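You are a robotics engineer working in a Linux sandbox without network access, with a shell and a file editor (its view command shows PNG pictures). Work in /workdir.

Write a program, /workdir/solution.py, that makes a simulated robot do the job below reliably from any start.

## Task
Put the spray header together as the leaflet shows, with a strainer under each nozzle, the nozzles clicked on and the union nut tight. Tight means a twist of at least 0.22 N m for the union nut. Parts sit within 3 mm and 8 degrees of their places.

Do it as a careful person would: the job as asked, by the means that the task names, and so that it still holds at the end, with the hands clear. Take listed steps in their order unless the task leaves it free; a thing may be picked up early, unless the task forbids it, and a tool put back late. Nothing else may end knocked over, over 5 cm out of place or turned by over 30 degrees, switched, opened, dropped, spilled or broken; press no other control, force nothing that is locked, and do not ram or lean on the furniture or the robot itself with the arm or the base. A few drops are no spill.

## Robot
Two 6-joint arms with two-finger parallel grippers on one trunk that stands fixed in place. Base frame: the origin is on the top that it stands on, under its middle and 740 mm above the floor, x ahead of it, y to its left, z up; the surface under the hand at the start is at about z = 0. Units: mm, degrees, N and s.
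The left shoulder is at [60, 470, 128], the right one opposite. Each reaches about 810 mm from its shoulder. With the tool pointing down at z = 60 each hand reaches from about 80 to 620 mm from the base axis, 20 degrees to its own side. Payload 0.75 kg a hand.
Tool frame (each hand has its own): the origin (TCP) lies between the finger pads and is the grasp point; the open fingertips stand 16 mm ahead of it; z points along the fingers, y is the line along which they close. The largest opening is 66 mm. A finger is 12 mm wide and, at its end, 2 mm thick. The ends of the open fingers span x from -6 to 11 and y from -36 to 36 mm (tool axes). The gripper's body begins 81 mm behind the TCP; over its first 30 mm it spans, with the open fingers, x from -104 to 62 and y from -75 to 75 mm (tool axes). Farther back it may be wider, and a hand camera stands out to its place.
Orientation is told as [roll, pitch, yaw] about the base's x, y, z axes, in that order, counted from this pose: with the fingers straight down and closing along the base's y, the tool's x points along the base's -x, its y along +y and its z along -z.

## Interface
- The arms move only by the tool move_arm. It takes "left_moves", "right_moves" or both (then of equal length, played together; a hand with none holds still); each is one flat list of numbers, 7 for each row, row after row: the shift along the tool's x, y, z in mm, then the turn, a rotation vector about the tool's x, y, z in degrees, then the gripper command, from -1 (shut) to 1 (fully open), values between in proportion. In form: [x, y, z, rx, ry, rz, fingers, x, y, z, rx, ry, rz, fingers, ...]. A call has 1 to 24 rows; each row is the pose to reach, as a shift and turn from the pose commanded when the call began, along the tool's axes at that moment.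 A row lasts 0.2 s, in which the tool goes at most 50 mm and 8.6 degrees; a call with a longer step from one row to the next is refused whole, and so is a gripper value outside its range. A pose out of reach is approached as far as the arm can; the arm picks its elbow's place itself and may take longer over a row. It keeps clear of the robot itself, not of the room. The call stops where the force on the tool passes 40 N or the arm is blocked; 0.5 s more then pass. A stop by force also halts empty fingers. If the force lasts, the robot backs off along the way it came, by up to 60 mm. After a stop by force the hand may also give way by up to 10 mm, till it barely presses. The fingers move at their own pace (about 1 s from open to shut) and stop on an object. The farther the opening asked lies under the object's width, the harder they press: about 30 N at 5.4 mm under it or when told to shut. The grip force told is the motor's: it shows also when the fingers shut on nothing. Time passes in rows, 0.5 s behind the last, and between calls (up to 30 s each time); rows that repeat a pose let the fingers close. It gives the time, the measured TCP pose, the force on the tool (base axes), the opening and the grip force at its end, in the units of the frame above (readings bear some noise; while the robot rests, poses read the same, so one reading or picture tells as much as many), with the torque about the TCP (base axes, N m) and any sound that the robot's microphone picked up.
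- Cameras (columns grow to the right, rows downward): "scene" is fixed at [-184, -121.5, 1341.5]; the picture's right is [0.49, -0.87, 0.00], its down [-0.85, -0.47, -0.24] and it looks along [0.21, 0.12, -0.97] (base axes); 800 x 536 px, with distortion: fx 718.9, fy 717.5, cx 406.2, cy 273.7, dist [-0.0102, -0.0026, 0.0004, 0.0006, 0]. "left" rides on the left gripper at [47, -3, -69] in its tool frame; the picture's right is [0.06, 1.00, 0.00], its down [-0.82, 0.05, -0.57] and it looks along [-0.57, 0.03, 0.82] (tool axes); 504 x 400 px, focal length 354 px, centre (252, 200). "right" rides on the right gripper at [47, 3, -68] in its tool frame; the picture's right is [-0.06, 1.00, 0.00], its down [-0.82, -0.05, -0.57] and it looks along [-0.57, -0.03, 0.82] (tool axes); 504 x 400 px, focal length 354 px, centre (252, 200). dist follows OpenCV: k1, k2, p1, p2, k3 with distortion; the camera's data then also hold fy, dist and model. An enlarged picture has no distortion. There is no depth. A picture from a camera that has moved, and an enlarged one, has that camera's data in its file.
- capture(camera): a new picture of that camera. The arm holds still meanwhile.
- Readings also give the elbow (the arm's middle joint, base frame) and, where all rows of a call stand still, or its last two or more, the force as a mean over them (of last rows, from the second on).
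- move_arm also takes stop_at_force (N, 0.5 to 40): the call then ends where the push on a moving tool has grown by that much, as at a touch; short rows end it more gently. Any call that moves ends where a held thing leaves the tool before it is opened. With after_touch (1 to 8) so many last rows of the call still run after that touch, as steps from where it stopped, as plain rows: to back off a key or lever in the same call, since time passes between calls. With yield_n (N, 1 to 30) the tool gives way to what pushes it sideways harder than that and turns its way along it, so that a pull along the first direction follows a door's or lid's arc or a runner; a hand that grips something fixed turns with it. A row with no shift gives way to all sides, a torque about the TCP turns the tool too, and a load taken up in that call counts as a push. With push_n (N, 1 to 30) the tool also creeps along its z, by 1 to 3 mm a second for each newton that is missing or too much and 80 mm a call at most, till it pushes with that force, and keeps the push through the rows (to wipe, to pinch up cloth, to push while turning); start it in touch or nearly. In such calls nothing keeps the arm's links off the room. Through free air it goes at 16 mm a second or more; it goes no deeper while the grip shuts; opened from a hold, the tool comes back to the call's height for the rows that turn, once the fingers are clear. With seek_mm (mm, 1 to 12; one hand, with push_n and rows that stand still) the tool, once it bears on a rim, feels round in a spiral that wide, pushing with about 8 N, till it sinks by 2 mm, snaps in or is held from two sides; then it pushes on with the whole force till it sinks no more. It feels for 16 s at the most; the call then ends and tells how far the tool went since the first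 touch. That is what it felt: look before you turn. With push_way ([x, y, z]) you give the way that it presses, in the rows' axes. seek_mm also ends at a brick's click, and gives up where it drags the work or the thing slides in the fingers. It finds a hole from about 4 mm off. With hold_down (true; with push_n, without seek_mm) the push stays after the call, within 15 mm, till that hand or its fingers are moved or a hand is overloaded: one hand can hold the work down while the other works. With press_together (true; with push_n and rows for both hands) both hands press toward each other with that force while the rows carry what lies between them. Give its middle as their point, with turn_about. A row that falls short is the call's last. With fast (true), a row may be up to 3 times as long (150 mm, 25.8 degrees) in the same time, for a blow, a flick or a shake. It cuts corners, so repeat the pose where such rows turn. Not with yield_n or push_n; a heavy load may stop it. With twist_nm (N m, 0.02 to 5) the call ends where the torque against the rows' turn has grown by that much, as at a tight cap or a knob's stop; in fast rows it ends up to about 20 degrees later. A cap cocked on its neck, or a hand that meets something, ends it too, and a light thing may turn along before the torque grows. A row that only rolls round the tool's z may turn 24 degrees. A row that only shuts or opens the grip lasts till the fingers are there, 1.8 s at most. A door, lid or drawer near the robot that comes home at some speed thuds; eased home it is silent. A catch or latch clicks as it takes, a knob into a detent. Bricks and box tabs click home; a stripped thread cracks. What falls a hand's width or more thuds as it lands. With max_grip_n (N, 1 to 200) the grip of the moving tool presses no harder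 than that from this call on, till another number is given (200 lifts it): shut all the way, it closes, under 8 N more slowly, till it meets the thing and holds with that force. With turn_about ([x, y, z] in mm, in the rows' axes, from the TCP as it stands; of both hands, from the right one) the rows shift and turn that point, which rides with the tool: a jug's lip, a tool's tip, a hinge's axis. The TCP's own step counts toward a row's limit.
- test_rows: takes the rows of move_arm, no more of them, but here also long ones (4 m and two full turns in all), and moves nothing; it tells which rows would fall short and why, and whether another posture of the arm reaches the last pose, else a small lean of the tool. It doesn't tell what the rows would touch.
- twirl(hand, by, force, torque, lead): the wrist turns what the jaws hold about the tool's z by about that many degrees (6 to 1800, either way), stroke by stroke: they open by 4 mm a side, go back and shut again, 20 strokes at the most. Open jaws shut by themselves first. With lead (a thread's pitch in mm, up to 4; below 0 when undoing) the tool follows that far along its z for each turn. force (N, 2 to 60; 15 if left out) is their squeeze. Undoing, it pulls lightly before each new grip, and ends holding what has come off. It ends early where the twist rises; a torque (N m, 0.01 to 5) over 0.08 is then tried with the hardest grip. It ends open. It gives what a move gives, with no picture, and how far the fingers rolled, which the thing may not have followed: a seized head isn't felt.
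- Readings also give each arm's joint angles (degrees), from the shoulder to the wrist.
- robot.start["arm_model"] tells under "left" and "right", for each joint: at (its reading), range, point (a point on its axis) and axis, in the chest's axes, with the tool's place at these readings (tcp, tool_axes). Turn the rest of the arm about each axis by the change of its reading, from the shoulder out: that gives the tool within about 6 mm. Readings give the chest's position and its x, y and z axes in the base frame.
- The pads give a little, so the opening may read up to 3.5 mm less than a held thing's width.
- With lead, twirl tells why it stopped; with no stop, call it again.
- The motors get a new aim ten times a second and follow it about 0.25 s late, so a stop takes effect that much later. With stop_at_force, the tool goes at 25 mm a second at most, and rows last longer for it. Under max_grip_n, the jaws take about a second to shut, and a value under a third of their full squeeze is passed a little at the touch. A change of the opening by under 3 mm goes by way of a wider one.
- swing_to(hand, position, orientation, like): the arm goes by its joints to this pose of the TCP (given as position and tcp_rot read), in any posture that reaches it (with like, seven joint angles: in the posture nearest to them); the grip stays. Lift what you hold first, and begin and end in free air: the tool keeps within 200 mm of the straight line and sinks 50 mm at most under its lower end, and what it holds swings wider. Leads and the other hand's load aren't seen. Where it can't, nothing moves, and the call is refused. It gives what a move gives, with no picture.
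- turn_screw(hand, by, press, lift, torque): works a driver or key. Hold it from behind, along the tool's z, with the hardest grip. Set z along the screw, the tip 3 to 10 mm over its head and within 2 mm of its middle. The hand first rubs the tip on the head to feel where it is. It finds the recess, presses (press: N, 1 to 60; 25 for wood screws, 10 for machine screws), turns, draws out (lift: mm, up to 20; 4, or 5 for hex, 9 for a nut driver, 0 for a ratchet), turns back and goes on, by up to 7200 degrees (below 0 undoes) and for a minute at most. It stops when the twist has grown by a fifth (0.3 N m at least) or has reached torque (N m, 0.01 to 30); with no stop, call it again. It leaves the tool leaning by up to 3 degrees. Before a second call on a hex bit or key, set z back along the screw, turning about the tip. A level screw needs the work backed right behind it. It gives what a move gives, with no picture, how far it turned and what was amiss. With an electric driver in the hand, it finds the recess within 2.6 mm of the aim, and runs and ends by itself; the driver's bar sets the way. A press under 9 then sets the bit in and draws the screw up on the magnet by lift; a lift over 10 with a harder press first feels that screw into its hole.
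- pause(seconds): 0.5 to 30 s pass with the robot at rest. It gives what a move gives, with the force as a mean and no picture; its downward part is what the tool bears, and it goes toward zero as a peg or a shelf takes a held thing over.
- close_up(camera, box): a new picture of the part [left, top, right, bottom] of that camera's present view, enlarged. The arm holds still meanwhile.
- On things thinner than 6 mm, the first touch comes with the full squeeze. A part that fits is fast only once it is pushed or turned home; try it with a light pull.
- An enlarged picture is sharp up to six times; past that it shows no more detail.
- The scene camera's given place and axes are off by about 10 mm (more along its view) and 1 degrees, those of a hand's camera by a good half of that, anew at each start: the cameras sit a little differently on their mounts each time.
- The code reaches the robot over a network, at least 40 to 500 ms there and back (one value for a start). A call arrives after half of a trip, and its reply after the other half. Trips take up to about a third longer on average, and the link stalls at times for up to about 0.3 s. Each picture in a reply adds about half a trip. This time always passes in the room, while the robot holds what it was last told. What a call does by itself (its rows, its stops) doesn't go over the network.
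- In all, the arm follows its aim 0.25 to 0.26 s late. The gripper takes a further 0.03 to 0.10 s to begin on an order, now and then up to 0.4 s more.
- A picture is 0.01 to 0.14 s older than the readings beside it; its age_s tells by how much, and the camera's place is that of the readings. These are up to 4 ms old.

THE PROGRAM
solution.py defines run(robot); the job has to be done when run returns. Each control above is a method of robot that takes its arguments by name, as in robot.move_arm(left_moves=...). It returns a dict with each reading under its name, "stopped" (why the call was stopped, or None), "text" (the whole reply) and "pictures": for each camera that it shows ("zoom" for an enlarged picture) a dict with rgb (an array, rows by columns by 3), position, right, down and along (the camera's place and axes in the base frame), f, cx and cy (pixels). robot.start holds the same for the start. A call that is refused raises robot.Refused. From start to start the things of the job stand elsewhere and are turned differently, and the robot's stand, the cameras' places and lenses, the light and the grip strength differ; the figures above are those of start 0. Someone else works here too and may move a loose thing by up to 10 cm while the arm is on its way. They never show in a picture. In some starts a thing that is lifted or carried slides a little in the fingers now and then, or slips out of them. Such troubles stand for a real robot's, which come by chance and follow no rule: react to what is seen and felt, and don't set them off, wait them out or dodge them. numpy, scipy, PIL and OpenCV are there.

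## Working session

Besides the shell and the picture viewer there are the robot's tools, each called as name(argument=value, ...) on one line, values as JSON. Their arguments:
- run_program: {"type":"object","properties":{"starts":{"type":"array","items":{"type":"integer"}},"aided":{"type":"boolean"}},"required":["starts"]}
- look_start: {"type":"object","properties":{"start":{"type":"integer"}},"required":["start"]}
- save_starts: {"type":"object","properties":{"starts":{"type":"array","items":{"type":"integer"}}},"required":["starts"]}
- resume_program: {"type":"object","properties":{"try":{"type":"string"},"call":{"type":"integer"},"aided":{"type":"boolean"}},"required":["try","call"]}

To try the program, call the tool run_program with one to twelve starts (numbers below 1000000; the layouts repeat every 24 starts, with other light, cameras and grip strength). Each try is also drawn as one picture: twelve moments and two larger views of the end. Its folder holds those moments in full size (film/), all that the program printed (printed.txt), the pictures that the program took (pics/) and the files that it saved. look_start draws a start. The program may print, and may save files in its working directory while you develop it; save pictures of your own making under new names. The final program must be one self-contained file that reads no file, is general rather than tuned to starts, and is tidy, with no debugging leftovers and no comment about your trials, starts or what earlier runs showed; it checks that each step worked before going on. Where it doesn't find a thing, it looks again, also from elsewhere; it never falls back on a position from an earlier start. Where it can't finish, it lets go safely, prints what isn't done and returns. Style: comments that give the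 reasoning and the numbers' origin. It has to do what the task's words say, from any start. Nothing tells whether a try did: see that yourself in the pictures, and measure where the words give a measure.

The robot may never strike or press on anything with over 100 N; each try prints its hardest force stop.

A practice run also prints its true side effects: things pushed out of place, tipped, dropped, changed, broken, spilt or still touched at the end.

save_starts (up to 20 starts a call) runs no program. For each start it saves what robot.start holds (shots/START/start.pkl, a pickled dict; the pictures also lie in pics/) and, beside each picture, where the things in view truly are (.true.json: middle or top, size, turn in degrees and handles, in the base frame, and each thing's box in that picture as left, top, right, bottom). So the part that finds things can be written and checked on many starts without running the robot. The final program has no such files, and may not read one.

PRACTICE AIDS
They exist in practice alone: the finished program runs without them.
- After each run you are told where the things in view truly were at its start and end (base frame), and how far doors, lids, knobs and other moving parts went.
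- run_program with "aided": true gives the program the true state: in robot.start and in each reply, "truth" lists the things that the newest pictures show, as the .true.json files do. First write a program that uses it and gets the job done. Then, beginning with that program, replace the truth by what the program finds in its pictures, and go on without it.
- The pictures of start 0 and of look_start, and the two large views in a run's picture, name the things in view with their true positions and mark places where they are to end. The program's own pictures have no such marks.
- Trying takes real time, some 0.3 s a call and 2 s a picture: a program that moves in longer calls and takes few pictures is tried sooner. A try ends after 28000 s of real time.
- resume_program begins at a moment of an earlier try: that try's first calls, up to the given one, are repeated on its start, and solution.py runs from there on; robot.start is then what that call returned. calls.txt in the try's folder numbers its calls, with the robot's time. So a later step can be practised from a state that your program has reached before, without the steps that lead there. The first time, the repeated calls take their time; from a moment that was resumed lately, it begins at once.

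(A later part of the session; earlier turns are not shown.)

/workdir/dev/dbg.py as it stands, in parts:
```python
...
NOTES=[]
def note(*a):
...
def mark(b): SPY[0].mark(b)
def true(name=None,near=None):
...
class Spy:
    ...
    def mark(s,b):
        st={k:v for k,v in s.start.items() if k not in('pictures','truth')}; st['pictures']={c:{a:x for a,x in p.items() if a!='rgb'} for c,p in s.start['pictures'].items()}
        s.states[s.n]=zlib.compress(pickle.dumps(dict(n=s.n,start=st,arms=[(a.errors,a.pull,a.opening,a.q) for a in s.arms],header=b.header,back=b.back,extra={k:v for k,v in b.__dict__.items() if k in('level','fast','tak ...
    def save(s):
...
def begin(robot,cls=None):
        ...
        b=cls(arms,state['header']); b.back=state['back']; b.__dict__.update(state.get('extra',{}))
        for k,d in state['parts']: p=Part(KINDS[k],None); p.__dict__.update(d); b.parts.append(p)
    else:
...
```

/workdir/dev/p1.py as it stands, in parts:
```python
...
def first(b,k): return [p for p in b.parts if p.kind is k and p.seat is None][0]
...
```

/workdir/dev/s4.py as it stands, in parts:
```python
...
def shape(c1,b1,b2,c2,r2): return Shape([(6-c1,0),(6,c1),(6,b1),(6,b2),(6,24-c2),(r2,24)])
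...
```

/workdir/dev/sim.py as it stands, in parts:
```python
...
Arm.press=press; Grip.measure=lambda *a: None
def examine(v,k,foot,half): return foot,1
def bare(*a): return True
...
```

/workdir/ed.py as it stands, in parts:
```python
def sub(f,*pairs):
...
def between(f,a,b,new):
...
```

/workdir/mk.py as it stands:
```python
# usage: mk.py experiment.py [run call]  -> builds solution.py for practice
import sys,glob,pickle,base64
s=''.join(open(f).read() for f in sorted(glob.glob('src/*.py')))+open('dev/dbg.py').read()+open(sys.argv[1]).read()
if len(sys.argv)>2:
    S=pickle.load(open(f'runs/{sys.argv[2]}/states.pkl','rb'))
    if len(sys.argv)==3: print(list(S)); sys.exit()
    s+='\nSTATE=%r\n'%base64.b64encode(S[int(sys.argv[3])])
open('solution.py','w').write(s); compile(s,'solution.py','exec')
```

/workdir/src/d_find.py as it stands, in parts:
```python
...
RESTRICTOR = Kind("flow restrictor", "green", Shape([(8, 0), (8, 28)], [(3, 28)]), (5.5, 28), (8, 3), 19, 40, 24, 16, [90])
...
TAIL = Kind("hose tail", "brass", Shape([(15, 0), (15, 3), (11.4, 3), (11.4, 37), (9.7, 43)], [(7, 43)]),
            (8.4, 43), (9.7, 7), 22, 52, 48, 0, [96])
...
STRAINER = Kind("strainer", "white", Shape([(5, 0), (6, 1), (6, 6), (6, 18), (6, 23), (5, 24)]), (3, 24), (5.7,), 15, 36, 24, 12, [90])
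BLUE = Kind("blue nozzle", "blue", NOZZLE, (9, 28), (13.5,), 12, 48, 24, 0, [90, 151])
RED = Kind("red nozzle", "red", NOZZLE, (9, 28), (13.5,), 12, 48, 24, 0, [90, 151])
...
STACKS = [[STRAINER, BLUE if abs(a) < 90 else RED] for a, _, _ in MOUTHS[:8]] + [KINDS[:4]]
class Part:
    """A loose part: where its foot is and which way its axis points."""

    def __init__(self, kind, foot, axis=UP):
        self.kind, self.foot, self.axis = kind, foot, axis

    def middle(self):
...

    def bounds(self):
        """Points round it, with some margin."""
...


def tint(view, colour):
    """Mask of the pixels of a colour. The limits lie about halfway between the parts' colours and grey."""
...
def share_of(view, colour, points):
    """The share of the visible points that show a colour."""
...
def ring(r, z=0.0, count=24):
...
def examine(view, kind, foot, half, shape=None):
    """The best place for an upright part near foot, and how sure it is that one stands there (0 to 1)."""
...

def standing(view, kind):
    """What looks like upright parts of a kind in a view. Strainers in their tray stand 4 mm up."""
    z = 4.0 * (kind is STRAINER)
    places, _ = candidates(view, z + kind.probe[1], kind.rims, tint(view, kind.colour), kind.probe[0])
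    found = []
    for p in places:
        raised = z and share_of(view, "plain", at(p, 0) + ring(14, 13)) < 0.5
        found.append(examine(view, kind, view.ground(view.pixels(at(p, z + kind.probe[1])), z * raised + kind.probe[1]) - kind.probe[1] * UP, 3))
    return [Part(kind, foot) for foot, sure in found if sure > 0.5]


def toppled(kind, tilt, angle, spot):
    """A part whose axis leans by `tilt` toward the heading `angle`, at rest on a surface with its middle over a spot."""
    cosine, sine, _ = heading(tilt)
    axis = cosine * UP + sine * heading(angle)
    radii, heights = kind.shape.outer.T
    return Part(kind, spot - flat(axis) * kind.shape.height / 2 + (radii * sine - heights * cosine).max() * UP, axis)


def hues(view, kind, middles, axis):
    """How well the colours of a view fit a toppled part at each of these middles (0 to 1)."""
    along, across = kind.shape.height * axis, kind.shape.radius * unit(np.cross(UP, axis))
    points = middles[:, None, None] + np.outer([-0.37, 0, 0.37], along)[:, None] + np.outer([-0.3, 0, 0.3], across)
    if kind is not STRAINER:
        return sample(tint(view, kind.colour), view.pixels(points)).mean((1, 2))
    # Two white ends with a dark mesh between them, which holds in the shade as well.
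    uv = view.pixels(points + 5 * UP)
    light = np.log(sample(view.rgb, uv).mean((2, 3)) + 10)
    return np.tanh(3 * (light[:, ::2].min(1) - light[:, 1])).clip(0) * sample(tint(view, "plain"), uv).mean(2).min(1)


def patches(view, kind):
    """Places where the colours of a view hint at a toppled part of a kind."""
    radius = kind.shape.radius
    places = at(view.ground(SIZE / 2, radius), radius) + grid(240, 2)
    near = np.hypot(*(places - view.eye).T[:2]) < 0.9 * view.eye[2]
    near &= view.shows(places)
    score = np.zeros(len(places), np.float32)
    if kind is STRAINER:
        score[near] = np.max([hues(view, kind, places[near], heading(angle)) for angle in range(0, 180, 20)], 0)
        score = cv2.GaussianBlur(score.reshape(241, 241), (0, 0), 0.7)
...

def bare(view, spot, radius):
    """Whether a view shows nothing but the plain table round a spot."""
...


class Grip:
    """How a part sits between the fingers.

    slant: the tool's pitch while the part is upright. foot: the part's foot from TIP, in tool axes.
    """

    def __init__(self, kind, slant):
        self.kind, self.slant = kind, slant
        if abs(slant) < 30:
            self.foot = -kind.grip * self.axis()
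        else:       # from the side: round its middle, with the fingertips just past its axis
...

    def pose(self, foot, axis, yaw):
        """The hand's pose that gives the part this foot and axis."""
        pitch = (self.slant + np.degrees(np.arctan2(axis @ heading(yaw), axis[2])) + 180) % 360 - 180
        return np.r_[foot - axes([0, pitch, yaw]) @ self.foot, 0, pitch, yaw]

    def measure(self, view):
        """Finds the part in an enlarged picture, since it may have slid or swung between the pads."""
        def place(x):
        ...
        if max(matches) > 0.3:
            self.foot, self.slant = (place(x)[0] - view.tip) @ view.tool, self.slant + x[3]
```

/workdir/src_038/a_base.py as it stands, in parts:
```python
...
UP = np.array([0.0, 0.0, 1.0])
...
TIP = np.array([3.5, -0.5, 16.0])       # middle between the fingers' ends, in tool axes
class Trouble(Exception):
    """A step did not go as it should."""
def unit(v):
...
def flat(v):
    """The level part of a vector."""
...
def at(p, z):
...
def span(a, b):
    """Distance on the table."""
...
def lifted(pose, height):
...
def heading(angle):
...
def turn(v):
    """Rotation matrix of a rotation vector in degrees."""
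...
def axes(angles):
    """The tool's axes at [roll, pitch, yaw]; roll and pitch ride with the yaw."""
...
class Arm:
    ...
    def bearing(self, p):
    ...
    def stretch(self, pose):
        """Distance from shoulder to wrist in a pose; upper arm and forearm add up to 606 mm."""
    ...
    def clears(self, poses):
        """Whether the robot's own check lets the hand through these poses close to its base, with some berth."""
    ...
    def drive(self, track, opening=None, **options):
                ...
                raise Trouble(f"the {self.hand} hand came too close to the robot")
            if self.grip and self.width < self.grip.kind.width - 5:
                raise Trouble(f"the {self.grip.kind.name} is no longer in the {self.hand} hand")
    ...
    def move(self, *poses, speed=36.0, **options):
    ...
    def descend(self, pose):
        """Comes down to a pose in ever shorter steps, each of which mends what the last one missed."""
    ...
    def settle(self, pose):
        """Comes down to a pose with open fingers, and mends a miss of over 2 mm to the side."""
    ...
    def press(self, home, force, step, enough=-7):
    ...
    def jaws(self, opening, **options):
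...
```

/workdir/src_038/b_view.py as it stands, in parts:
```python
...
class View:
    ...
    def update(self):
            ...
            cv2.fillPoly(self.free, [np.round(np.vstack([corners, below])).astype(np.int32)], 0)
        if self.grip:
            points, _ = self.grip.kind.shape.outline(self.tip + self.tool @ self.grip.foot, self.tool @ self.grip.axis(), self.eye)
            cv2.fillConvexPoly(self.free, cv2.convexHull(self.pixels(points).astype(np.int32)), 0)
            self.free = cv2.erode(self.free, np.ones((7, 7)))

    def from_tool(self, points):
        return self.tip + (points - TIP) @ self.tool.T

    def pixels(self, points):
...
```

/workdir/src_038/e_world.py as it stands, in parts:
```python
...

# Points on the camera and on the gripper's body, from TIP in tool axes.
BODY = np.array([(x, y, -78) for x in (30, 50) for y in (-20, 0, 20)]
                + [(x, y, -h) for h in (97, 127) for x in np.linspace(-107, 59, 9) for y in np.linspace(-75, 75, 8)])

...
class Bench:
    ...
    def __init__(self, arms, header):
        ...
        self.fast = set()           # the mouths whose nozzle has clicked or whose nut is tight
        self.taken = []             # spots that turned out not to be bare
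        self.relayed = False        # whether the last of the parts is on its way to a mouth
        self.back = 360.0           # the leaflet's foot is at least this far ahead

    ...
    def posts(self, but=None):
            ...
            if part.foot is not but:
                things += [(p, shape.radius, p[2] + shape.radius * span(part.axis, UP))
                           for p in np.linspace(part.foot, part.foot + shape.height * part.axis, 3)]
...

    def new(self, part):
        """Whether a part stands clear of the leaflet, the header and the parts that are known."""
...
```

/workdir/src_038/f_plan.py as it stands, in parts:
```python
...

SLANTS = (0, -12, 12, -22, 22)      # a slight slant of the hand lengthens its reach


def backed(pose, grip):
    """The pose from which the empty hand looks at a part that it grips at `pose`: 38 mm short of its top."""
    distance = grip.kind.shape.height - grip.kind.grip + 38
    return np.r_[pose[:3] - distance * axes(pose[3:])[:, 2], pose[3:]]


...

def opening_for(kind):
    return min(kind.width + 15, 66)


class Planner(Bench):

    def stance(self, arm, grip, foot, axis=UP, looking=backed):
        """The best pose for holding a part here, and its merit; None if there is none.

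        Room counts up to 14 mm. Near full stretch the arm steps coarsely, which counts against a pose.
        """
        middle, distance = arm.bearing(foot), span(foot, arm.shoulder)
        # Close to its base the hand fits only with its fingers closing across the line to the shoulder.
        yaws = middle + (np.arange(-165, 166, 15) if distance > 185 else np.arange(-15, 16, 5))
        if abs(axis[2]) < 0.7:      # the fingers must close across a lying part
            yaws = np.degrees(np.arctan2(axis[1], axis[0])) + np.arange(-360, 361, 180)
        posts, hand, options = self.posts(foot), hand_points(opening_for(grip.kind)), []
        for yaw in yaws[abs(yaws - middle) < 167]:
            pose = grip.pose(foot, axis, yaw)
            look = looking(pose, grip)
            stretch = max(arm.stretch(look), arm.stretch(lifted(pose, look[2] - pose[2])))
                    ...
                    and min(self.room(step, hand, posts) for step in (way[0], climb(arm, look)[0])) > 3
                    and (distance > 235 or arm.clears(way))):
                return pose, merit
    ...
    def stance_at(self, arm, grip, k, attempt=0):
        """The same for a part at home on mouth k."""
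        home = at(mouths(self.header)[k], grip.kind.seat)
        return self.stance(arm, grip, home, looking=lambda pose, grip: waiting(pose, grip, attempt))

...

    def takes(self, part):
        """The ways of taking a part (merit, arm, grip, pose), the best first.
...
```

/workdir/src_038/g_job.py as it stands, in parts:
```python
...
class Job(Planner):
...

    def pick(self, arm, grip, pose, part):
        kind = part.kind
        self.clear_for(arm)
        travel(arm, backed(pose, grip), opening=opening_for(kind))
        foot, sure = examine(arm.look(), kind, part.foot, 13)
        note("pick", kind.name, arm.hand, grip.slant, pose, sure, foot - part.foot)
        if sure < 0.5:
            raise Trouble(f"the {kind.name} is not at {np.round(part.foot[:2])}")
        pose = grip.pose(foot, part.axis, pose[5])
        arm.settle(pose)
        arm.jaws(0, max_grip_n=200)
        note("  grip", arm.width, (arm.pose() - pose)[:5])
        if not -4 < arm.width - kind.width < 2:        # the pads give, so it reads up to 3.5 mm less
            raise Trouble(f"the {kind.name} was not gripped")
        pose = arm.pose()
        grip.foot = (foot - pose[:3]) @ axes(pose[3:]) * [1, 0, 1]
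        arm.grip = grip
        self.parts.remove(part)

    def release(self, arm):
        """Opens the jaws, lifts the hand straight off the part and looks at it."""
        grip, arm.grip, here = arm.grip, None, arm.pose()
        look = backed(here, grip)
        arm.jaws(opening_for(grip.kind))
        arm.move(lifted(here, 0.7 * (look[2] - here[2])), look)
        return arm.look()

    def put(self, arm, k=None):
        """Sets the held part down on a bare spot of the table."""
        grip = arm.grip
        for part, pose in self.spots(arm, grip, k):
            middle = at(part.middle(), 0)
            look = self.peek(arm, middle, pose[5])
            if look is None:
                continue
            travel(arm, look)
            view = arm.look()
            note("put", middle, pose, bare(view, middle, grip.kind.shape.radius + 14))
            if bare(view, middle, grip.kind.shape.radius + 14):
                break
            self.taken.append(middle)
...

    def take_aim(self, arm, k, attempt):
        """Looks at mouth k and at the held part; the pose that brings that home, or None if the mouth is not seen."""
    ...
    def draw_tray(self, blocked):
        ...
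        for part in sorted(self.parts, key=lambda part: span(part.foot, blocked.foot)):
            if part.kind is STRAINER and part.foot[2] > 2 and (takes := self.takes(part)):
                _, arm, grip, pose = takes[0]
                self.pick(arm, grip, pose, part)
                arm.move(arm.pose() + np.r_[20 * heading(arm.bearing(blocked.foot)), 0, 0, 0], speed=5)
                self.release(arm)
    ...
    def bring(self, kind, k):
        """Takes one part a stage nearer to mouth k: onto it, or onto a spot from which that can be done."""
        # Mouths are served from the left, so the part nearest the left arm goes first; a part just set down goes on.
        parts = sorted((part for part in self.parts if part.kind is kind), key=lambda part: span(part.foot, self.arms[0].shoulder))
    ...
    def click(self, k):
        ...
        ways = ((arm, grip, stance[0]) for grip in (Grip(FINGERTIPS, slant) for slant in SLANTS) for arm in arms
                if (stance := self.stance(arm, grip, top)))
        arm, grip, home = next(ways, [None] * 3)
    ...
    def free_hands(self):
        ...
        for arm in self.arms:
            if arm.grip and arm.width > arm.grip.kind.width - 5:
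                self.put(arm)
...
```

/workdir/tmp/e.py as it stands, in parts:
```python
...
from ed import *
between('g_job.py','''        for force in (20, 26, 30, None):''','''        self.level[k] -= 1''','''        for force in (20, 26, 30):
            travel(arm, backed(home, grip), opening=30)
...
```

View /workdir/tmp/m.png

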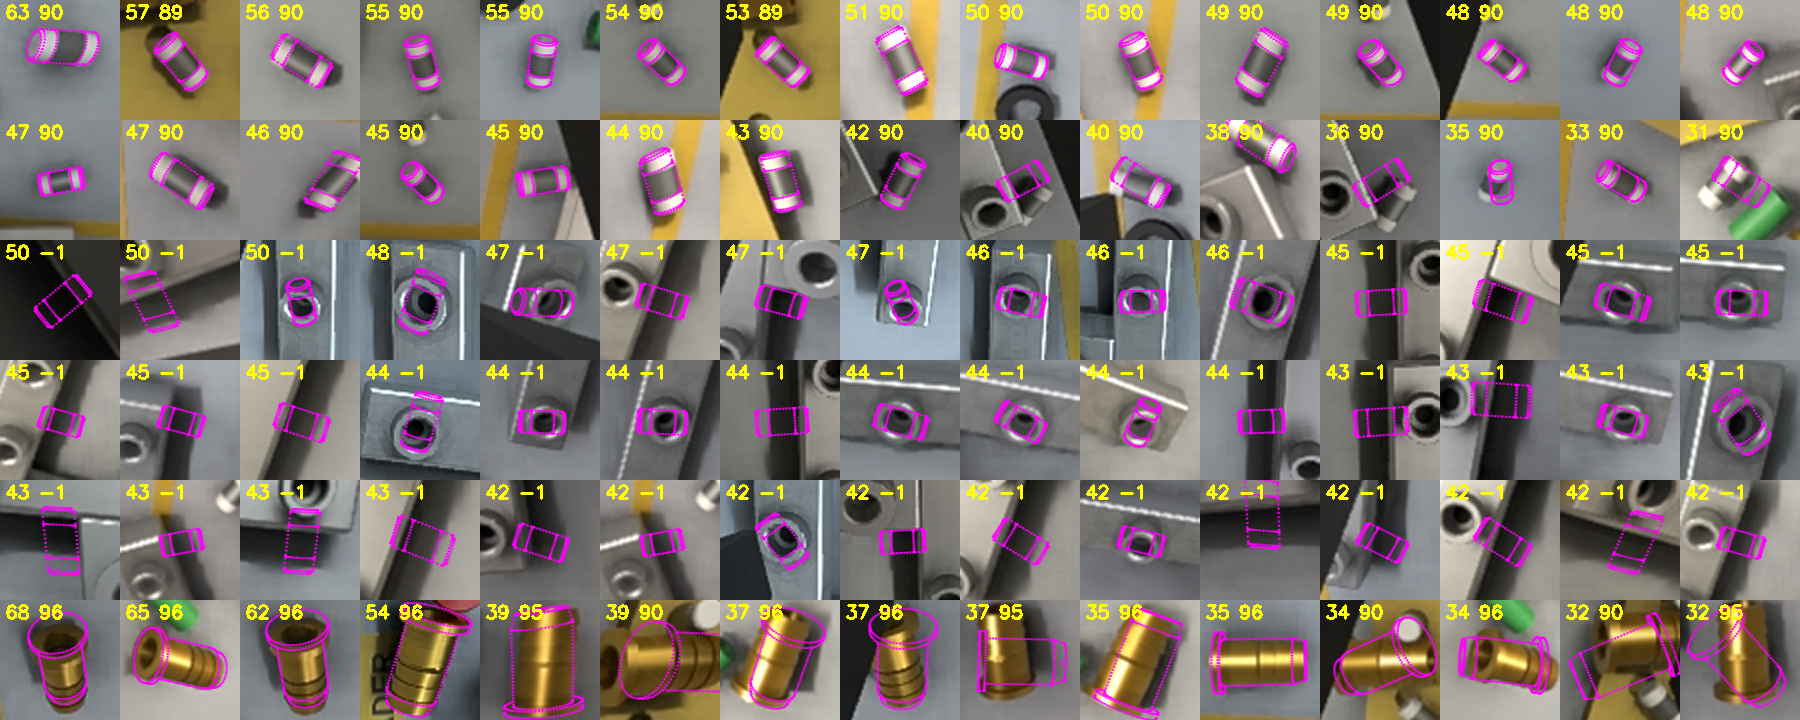

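```bash
cd /workdir; export OMP_NUM_THREADS=1 OPENBLAS_NUM_THREADS=1; python3 - <<'E'
from ed import *
sub('b_view.py',
'''        if self.grip:
            points, _ = self.grip.kind.shape.outline(self.tip + self.tool @ self.grip.foot, self.tool @ self.grip.axis(), self.eye)
            cv2.fillConvexPoly(self.free, cv2.convexHull(self.pixels(points).astype(np.int32)), 0)
            self.free = cv2.erode(self.free, np.ones((7, 7)))
''','''        if self.grip:
            self.hide(self.grip.kind.shape, self.tip + self.tool @ self.grip.foot, self.tool @ self.grip.axis())
            self.free = cv2.erode(self.free, np.ones((7, 7)))

    def hide(self, shape, foot, axis):
        points, _ = shape.outline(foot, axis, self.eye)
        cv2.fillConvexPoly(self.free, cv2.convexHull(self.pixels(points).astype(np.int32)), 0)
''')
sub('d_find.py',
'''    """A loose part: where its foot is and which way its axis points."""

    def __init__(self, kind, foot, axis=UP):
        self.kind, self.foot, self.axis = kind, foot, axis
''','''    """A loose part: where its foot is, and by how much and toward which heading its axis leans."""

    def __init__(self, kind, foot, tilt=0, angle=0):
        self.kind, self.foot, self.tilt, self.angle = kind, foot, tilt, angle
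        self.axis = turn([0, 0, angle]) @ turn([0, tilt, 0]) @ UP
''')
between('d_find.py','def standing(view, kind):','def bare(','''def standing(view, kind):
    """What looks like upright parts of a kind in a view. Strainers in their tray stand 4 mm up."""
    z = 4.0 * (kind is STRAINER)
    places, _ = candidates(view, z + kind.probe[1], kind.rims, tint(view, kind.colour), kind.probe[0])
    found = []
    for p in places:
        raised = z and share_of(view, "plain", at(p, 0) + ring(14, 13)) < 0.5
        found.append(examine(view, kind, view.ground(view.pixels(at(p, z + kind.probe[1])), z * raised + kind.probe[1]) - kind.probe[1] * UP, 3))
    return [[Part(kind, foot)] for foot, sure in found if sure > 0.5]


FLOORS = (0, 14, 24)        # what a fallen part may lie on: the table, the tray, the header's bars


def resting(kind, spot, tilt, angle):
    """A part that rests on a level surface, with its middle over a spot of it."""
    part = Part(kind, spot, tilt, angle)
    radii, heights = kind.shape.outer.T
    part.foot = spot - flat(part.middle() - spot) + (radii * heading(tilt)[1] - heights * part.axis[2]).max() * UP
    return part


def hues(view, kind, middles, axis):
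    """How well the colours of a view fit a fallen part at each of these middles (0 to 1)."""
    def probe(image, asides, lift):
        along = np.outer([-0.37, 0, 0.37], kind.shape.height * axis)
        across = np.outer(asides, kind.shape.radius * unit(np.cross(UP, axis)))
        return sample(image, view.pixels(middles[:, None, None] + along[:, None] + across + lift * UP)).mean(2)

    if kind is not STRAINER:
        return np.minimum(probe(tint(view, kind.colour), [-0.5, 0, 0.5], 0).mean(1) / 0.75, 1)
    # Its ends are brighter than its mesh and than what lies beside them, in the shade too. Blue light shows that best.
    light = np.log(view.rgb[..., 2].astype(np.float32) + 10)
    top, beside = probe(light, [-0.3, 0.3], 5), probe(light, [-1.7, 1.7], 0)
    return (np.tanh(4 * (top[:, ::2].min(1) - top[:, 1])).clip(0) * np.tanh(10 * (top - beside)[:, ::2].min(1)).clip(0)
            * probe(tint(view, "plain"), [0], 5).min(1))


def patches(view, kind):
    """Places where the colours of a view hint at a fallen part of a kind, the clearest first."""
    radius = kind.shape.radius
    places = view.ground(SIZE / 2, radius) + grid(240, 2)
    near = view.shows(places) & (np.hypot(*(places - view.eye).T[:2]) < 0.85 * view.eye[2])
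    score = np.zeros(len(places), np.float32)
    if kind is STRAINER:
        score[near] = np.max([hues(view, kind, places[near], heading(angle)) for angle in range(0, 180, 20)], 0)
        score = cv2.GaussianBlur(score.reshape(241, 241), (0, 0), 0.7)
    else:       # a patch of about its size, so neither the tape nor the tray
        score[near] = sample(tint(view, kind.colour), view.pixels(places[near]))
        inner, outer = (cv2.GaussianBlur(score.reshape(241, 241), (0, 0), radius * share) for share in (0.25, 0.8))
        score = 1.5 * (inner - outer)
    peaks = ((score == cv2.dilate(score, np.ones((9, 9)))) & (score > 0.45)).ravel()
    return places[peaks][np.argsort(-score.ravel()[peaks])[:10]]


def try_lie(view, kind, middle, half, tilt, angle, floor):
    """The best place for a part that lies like this, within `half` mm of the ray to a middle; and how sure it is."""
    rise = resting(kind, floor * UP, tilt, angle).middle()[2]
    part = resting(kind, at(view.ground(view.pixels(middle), rise), floor), tilt, angle)
    part.foot, match, share = view.locate(kind.shape, part.foot, half, part.axis)
    return part, (share > 0.6) * match * hues(view, kind, part.middle()[None], part.axis)[0]


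def fallen(view, kind):
    """What looks like fallen parts of a kind in a view; for each, the likeliest ways in which it may lie."""
    for middle in patches(view, kind) if kind.tilts else []:
        tries = [try_lie(view, kind, middle, 0.4 * kind.shape.height - 5, tilt, angle, 0)
                 for tilt in kind.tilts for angle in range(0, 180 if kind in (STRAINER, RESTRICTOR) else 360, 15)]
        tries.sort(key=lambda one: -one[1])
        if tries[0][1] > 0.35:
            yield [part for part, sure in tries[:4] if sure > 0.8 * tries[0][1]]


def refind(view, part, half):
    """A part as a view shows it within `half` mm of where it is thought to be, and how sure that is."""
    if not part.tilt:
        foot, sure = examine(view, part.kind, part.foot, half)
        return Part(part.kind, foot), sure
    return max((try_lie(view, part.kind, part.middle(), half, part.tilt, part.angle + swing, floor)
                for swing in range(-12, 13, 4) for floor in FLOORS), key=lambda one: one[1])


''')
sub('d_find.py',
'''    slant: the tool's pitch while the part is upright. foot: the part's foot from TIP, in tool axes.
    """

    def __init__(self, kind, slant):
        self.kind, self.slant = kind, slant
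''','''    slant: the tool's pitch while the part is upright. foot: the part's foot from TIP, in tool axes.
    """

    def __init__(self, kind, slant):
        self.kind, self.slant, self.width = kind, slant, kind.width
        self.stands = abs(slant) < 65       # whether the hand can stand the part up without meeting the table
''',
'''    def pose(self, foot, axis, yaw):
        """The hand's pose that gives the part this foot and axis."""
        pitch = (self.slant + np.degrees(np.arctan2(axis @ heading(yaw), axis[2])) + 180) % 360 - 180
        return np.r_[foot - axes([0, pitch, yaw]) @ self.foot, 0, pitch, yaw]
''','''    def yaws(self, part):
        """The yaws at which the fingers close across a fallen part."""
        return part.angle + np.arange(-720, 361, 180)

    def pose(self, foot, axis, yaw):
        """The hand's pose that gives the part this foot and axis."""
        pitch = (self.slant + np.degrees(np.arctan2(axis @ heading(yaw), axis[2])) + 180) % 360 - 180
        return np.r_[foot - axes([0, pitch, yaw]) @ self.foot, 0, pitch, yaw]
''',
'''            self.foot, self.slant = (place(x)[0] - view.tip) @ view.tool, self.slant + x[3]
''','''            self.foot, self.slant = (place(x)[0] - view.tip) @ view.tool, self.slant + x[3]


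class EndGrip:
    """A lying part held by its two ends, for one that has rolled against something. Its top is toward side * y."""

    stands, slant = False, 90

    def __init__(self, kind, pitch, side):
        self.kind, self.pitch, self.side, self.width = kind, pitch, side, kind.shape.height
        self.foot = -self.width / 2 * self.axis() + 0.5 * kind.shape.radius * UP @ axes([0, pitch, 0])

    def axis(self):
        return np.array([0.0, self.side, 0.0])

    def yaws(self, part):
        return part.angle - 90 * self.side + np.arange(-720, 361, 360)

    def pose(self, foot, axis, yaw):
        return np.r_[foot - axes([0, self.pitch, yaw]) @ self.foot, 0, self.pitch, yaw]
''')
sub('a_base.py','self.width < self.grip.kind.width - 5','self.width < self.grip.width - 5')
sub('e_world.py',
'''# Points on the camera and on the gripper's body, from TIP in tool axes.
BODY = np.array([(x, y, -78) for x in (30, 50) for y in (-20, 0, 20)]
''','''# Points on the camera, on the gripper's body and on the wrist, from TIP in tool axes.
BODY = np.array([(x, y, -78) for x in (30, 50) for y in (-20, 0, 20)] + [*ring(45, -170, 8), *ring(45, -220, 8)]
''',
'''        self.taken = []             # spots that turned out not to be bare
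''','''        self.taken = []             # spots that turned out not to be bare
        self.failed = []            # where a part could not be picked up, and with what grip
''',
'''p[2] + shape.radius * span(part.axis, UP))''','''p[2] + shape.radius * heading(part.tilt)[1])''')
between('e_world.py','    def new(self, part):',None,'''    def failures(self, part):
        return [grip for middle, grip in self.failed if grip.kind is part.kind and span(middle, part.middle()) < 10]

    def new(self, part):
        """Whether a part is clear of the leaflet, the header and the known parts, and has not proved a phantom."""
        p = part.middle()
        return (p[0] < 425 and (part.tilt or not self.on_header(p)) and len(self.failures(part)) < 4
                and all(span(p, other.middle()) > part.kind.shape.radius + other.kind.shape.radius - 4 for other in self.parts))

    def hide_known(self, view):
        fitted = [Part(kind, at(mouth, kind.seat)) for mouth, stack, level in zip(mouths(self.header), STACKS, self.level)
                  for kind in stack[:level]]
        for part in self.parts + fitted:
            if view.shows(part.bounds()).any():
                view.hide(part.kind.shape, part.foot, part.axis)

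    def survey(self):
        """Looks over the table till all loose parts are found. Each is confirmed in an enlarged picture.

        Fallen parts are looked for only when all upright ones are known, as an upright part may pass for one.
        """
        self.parts, self.relayed = [], False
        middle = (TABLE[:, 0] > 10) & (TABLE[:, 0] < 390) & (abs(TABLE[:, 1]) < 400)
        for finder in (standing, fallen):
            for view in self.sweep(TABLE, np.where(middle, 1.0, 0.1), 28) if self.wanted() else []:
                if finder is fallen:
                    self.hide_known(view)
                for kind in self.wanted():
                    for guesses in finder(view, kind):
                        if kind in self.wanted() and self.new(guesses[0]):
                            close = view.zoom(guesses[0].bounds())
                            part, sure = max((refind(close, guess, 3) for guess in guesses), key=lambda one: one[1])
                            note("found", kind.name, part.middle(), part.tilt, part.angle, sure, [t[:3] for t in true(near=part.middle()) if span(t[1], part.middle()) < 30])
                            if sure > 0.62:
                                self.parts.append(part)
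                if not self.wanted():
                    break
        # A part that stands as it was set out is well clear of the leaflet; a fallen one may lie against it.
        self.back = max([self.back] + [part.middle()[0] + part.kind.shape.radius + (3 if part.tilt else 15) for part in self.parts])
''')
sub('f_plan.py',
'''SLANTS = (0, -12, 12, -22, 22)      # a slight slant of the hand lengthens its reach
''','''SLANTS = (0, -12, 12, -22, 22)      # a slight slant of the hand lengthens its reach

# The hand pitches about 40 degrees one way and 55 the other before it meets the table, which together is the quarter
# turn that stands a lying part up. With the other slants a fallen part is first laid where there is room for that.
SIDE_SLANTS = (40, -55, 90, -90, 70, -70, 110, -110, 125, -130)
''',
'''    distance = grip.kind.shape.height - grip.kind.grip + 38
    return np.r_[pose[:3] - distance * axes(pose[3:])[:, 2], pose[3:]]
''','''    angles = [0, max(pose[4], min(SLANTS)), pose[5]]        # pitched further, the camera would see the table edge on
    return np.r_[pose[:3] - (grip.kind.shape.height - grip.kind.grip + 38) * axes(angles)[:, 2], angles]
''',
'''def opening_for(kind):
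    return min(kind.width + 15, 66)
''','''def opening_for(grip):
    return min(grip.width + 15, 66)
''',
'''    def stance(self, arm, grip, foot, axis=UP, looking=backed):
        """The best pose for holding a part here, and its merit; None if there is none.
''','''    def stance(self, arm, grip, part, looking=backed):
        """The best pose for holding a part where it is, and its merit; None if there is none.
''',
'''        middle, distance = arm.bearing(foot), span(foot, arm.shoulder)
''','''        middle, distance = arm.bearing(part.foot), span(part.foot, arm.shoulder)
''',
'''        if abs(axis[2]) < 0.7:      # the fingers must close across a lying part
            yaws = np.degrees(np.arctan2(axis[1], axis[0])) + np.arange(-360, 361, 180)
        posts, hand, options = self.posts(foot), hand_points(opening_for(grip.kind)), []
        for yaw in yaws[abs(yaws - middle) < 167]:
            pose = grip.pose(foot, axis, yaw)
''','''        yaws = grip.yaws(part) if part.tilt else yaws
        posts, hand, options = self.posts(part.foot), hand_points(opening_for(grip)), []
        for yaw in yaws[abs(yaws - middle) < 167]:
            pose = grip.pose(part.foot, part.axis, yaw)
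''',
'''(distance > 235 or arm.clears(way))''','''(distance > 235 and abs(pose[4]) < 30 or arm.clears(way))''',
'''        home = at(mouths(self.header)[k], grip.kind.seat)
        return self.stance(arm, grip, home,''','''        home = Part(grip.kind, at(mouths(self.header)[k], grip.kind.seat))
        return self.stance(arm, grip, home,''')
between('f_plan.py','    def takes(self, part):',None,'''    def takes(self, part, standing_only=False):
        """The ways of taking a part (merit, arm, grip, pose), the best first.

        A grip that leads to another counts for less, and so does the sort of grip that has failed here.
        """
        takes = []
        for arm in self.arms:
            grips = [Grip(part.kind, slant) for slant in (SIDE_SLANTS if part.tilt else SLANTS)]
            if 0 < part.tilt < 120:
                grips += [EndGrip(part.kind, pitch, side) for pitch in (0, -20, 20, -40, 33) for side in (-1, 1)]
            for grip in grips:
                if (grip.stands or not standing_only) and (stance := self.stance(arm, grip, part)):
                    failed = sum(type(other) is type(grip) and other.stands == grip.stands for other in self.failures(part))
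                    cost = abs(stance[0][4]) / 6 + 30 * (not grip.stands) + 10 * isinstance(grip, EndGrip) + 45 * failed
                    takes.append((stance[1] - cost, arm, grip, stance[0]))
        return sorted(takes, key=lambda take: -take[0])

    def direct(self, part, k):
        """The best way of taking a part with which it can go straight onto mouth k; None if there is none."""
        ways = [] if part.tilt else [(take, self.stance_at(*take[1:3], k)) for take in self.takes(part)]
        return max(((take[0] + stance[1], *take[1:]) for take, stance in ways if stance), key=lambda take: take[0], default=None)

    def spots(self, arm, grip, k=None):
        """Free spots (as a part there, and the hand's pose) from which the held part can go on toward mouth k.

        It is stood up if the grip allows that, else laid so that the next grip will.
        """
        kind, posts = grip.kind, self.posts()
        places = grid(300, 20) + [220, 0, 0]
        free = (np.linalg.norm(places[:, None, :2] - posts[:, :2], axis=2) - posts[:, 2]).min(1)
        free = np.minimum(free, self.back - places[:, 0]) - footprint(grip)
        goal = arm.pose() if k is None else mouths(self.header)[k]
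        for i in np.argsort(np.linalg.norm(places[:, :2] - goal[:2], axis=1) - 4 * np.minimum(free, 40)):
            p = places[i]
            reach = [span(p, each.shoulder) for each in (arm, *self.arms)]
            if free[i] < 18 or p[0] < 60 or reach[0] > 650 or min(reach) <= 235 or any(span(p, q) < 30 for q in self.taken):
                continue
            for part in [Part(kind, p)] if grip.stands else [resting(kind, p, kind.tilts[0], a) for a in range(0, 360, 45)]:
                stance = self.stance(arm, grip, part)
                if stance and (k is None or (self.takes(part, True) if part.tilt else self.direct(part, k))):
                    yield part, stance[0]
                    break

    def route(self, part, k):
        """The next way of taking a part toward mouth k, and whether it gets there in one go; None if there is none."""
        take = self.direct(part, k)
        if take:
            return take[1:], True
        return next(((take[1:], False) for take in self.takes(part) if next(self.spots(*take[1:3], k), None)), None)
''')
sub('f_plan.py','''class Planner(Bench):
''','''def footprint(grip):
    """The radius of the spot that the held part covers when it is put down."""
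    return max(grip.kind.shape.radius, 0 if grip.stands else grip.kind.shape.height / 2)


class Planner(Bench):
''')
between('g_job.py','    def pick(self','    def take_aim','''    def pick(self, arm, grip, pose, part):
        kind = part.kind
        self.clear_for(arm)
        self.failed.append((part.middle(), grip))       # till it is in the hand
        travel(arm, backed(pose, grip), opening=opening_for(grip))
        seen, sure = refind(arm.look(), part, 13)
        note("pick", kind.name, arm.hand, grip.slant, pose, sure, seen.foot - part.foot, type(grip).__name__, seen.angle - part.angle)
        if sure < 0.5:
            raise Trouble(f"the {kind.name} is not at {np.round(part.foot[:2])}")
        pose = grip.pose(seen.foot, seen.axis, pose[5] + seen.angle - part.angle)
        if part.tilt:       # so low down, the height is felt for
            arm.settle(lifted(pose, 16))
            arm.snapped = False
            height = arm.press(pose, 4, lambda height: 2.5, -2)
            note("  felt", height, true(near=seen.foot))
            if height > 5:
                raise Trouble(f"something is in the way beside the {kind.name}")
        else:
            arm.settle(pose)
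        arm.jaws(0, max_grip_n=200)
        note("  grip", arm.width, (arm.pose() - pose)[:5])
        if not -4 < arm.width - grip.width < 2:        # the pads give, so it reads up to 3.5 mm less
            raise Trouble(f"the {kind.name} was not gripped")
        pose = arm.pose()
        centred = grip.foot * [0, 1, 0]     # the closing fingers draw it to their middle
        grip.foot = (seen.foot - pose[:3]) @ axes(pose[3:]) * [1, 0, 1] + centred
        arm.grip = grip
        self.failed.pop()
        self.parts.remove(part)

    def release(self, arm):
        """Opens the jaws, lifts the hand straight off the part and looks at it."""
        grip, arm.grip, here = arm.grip, None, arm.pose()
        look = backed(here, grip)
        arm.jaws(opening_for(grip))
        arm.move(lifted(here, 0.7 * (look[2] - here[2])), look)
        return arm.look()

    def put(self, arm, k=None):
        """Sets the held part down on a bare spot of the table."""
        grip = arm.grip
        for part, pose in self.spots(arm, grip, k):
            middle = at(part.middle(), 0)
            look = self.peek(arm, middle, pose[5])
            if look is None:
                continue
            travel(arm, look)
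            view = arm.look()
            note("put", middle, pose, bare(view, middle, footprint(grip) + 14))
            if bare(view, middle, footprint(grip) + 14):
                break
            self.taken.append(middle)
        else:
            raise Trouble(f"there is no room to put the {grip.kind.name} down")
        if abs(grip.slant) < 30:
            grip.measure(view)
        pose = grip.pose(part.foot, part.axis, pose[5])
        travel(arm, lifted(pose, 30))
        arm.descend(lifted(pose, 4))
        arm.snapped = False
        height = arm.press(pose, 4, lambda height: 2)
        if height > 6:
            self.taken.append(middle)
            raise Trouble(f"the {grip.kind.name} met something on its way down")
        part, sure = refind(self.release(arm), part, 13)
        note("  stands", height, sure, part.middle(), part.tilt, part.angle, true(near=part.foot))
        if sure < 0.5:
            raise Trouble(f"the {grip.kind.name} did not stay where it was put")
        self.parts.append(part)

''')
sub('g_job.py',
'''            if part.kind is STRAINER and part.foot[2] > 2 and (takes := self.takes(part)):''','''            if part.in_tray() and (takes := self.takes(part)):''',
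'''self.stance(arm, grip, top)))''','''self.stance(arm, grip, Part(FINGERTIPS, top))))''',
'''arm.width > arm.grip.kind.width - 5''','''arm.width > arm.grip.width - 5''')
between('g_job.py','        # Mouths are served from the left','        self.pick(arm, grip, pose, part)\n        if self.on_header','''        # Mouths are served from the left, so the part nearest the left arm goes first. Fallen ones wait till
        # there is more room, and a part that has just been set down goes on.
        parts = sorted((part for part in self.parts if part.kind is kind),
                       key=lambda part: (part.tilt, span(part.foot, self.arms[0].shoulder)))
        parts, self.relayed = self.parts[-1:] if self.relayed else parts, False
        for part in parts:
            if part.in_tray() and self.draws < 2 and not self.takes(part):
                return self.draw_tray(part)
            if route := self.route(part, k):
                break
        else:
            raise Trouble(f"no {kind.name} was found{' within reach' if parts else ''}")
        (arm, grip, pose), direct = route
''')
sub('d_find.py','''    def bounds(self):''','''    def in_tray(self):
        return self.kind is STRAINER and not self.tilt and self.foot[2] > 2

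    def bounds(self):''')
E
cat > dev/d2.py <<'E'
def run(robot):
    r,b=begin(robot,Job)
    try:
        b.survey(); mark(b); note('WANTED',[k.name for k in b.wanted()])
    except Exception: note(traceback.format_exc())
    finally:
        r.save(); open('notes.txt','w').write(''.join(NOTES))
E
sed -i "s/p=Part(KINDS\[k\],None); p.__dict__.update(d)/p=Part(KINDS[k],None); p.__dict__.update(d)/" dev/dbg.py
sed -i "s/def examine(v,k,foot,half): return foot,1/def examine(v,k,foot,half): return foot,1\ndef refind(v,p,half): return p,1/" dev/sim.py
for i in 0 1 2 3 4 5; do python3 mk.py dev/d2.py 040_start$i; done; python3 dev/sim.py 0 9
```

```text
[84, 361]
[84, 310]
[99, 543]
[89, 267]
[92, 321]
[85, 367]
0 15 fL wL12 hL sL sL sL sL sL sL sL sL-12 bR22 bR-22 rL-22 rL-22 (np.float64(13.8), 'left', array([279., 161.,  71.,  -0.,  -0., -55.])) 1420 308 108 18
9 15 fL wL12 hR sL sL sL sL sL sL sL-12 sL-12 bR-12 bR rR-22 rR-22 (np.float64(-1.2), 'right', array([ 98., 101.,  91.,   0., -22.,  86.])) 1549 312 192 20
```

```bash
cd /workdir; cat > dev/d3.py <<'E'
def drops(r,b,kinds):
    rng=np.random.default_rng(int(abs(b.header[0])*100))
    for kind in kinds:
        try:
            ps=[p for p in b.parts if p.kind is kind and b.takes(p)]
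            part=ps[rng.integers(len(ps))]
            _,arm,grip,pose=b.takes(part)[0]
            b.pick(arm,grip,pose,part)
            here=arm.pose(); t=rng.uniform(0,1); m=mouths(b.header)[rng.choice(b.missing(kind))]
            goal=in_the_open(arm,np.r_[here[:3]*(1-t)+t*m,here[3:]],125); goal[4]=rng.choice([0,15])
            if arm.stretch(goal)>590: goal=in_the_open(arm,here,125)
            travel(arm,goal); arm.grip=None; arm.jaws(60); arm.take(r.pause(seconds=3)); note('DROP',kind.name,goal)
        except Trouble as e:
            note('TROUBLE',e); b.free_hands()
    b.free_hands(); b.failed=[]
def standup(b):
    unsure=True; troubles=0
    for _ in range(24):
        try:
            if unsure:
                b.free_hands(); mark(b); b.survey(); unsure=False; note('WANTED',[k.name for k in b.wanted()],[(p.kind.name,p.middle(),p.tilt,p.angle) for p in b.parts if p.tilt])
            mark(b)
            for part in [p for p in b.parts if p.tilt][::-1]:
                k=b.missing(part.kind)[0]; t0=time.process_time(); route=b.route(part,k); note('ROUTE',part.kind.name,part.middle(),part.tilt,route and (route[0][0].hand,type(route[0][1]).__name__,route[0][1].slant,route[0][2]),time.process_time()-t0)
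                if route: break
            else: break
            arm,grip,pose=route[0]; b.pick(arm,grip,pose,part); b.put(arm,k)
        except Trouble as e:
            note('TROUBLE',e); unsure=True; troubles+=1
            if troubles>2: break
    b.free_hands(); note('UNDONE',[k.name for k in b.wanted()],[p.kind.name for p in b.parts if p.tilt],troubles)
def run(robot):
    r,b=begin(robot,Job)
    try:
        if 'STATE' not in globals():
            b.take_stock(); drops(r,b,[TAIL,RESTRICTOR,STRAINER,STRAINER,BLUE,RED,BLUE])
        standup(b)
    except Exception: note(traceback.format_exc())
    finally:
        r.save(); open('notes.txt','w').write(''.join(NOTES))
E
sed -i "s/'relayed','begun')/'relayed','begun','draws')/" dev/dbg.py; python3 mk.py dev/d3.py
```

```text
(no output)
```

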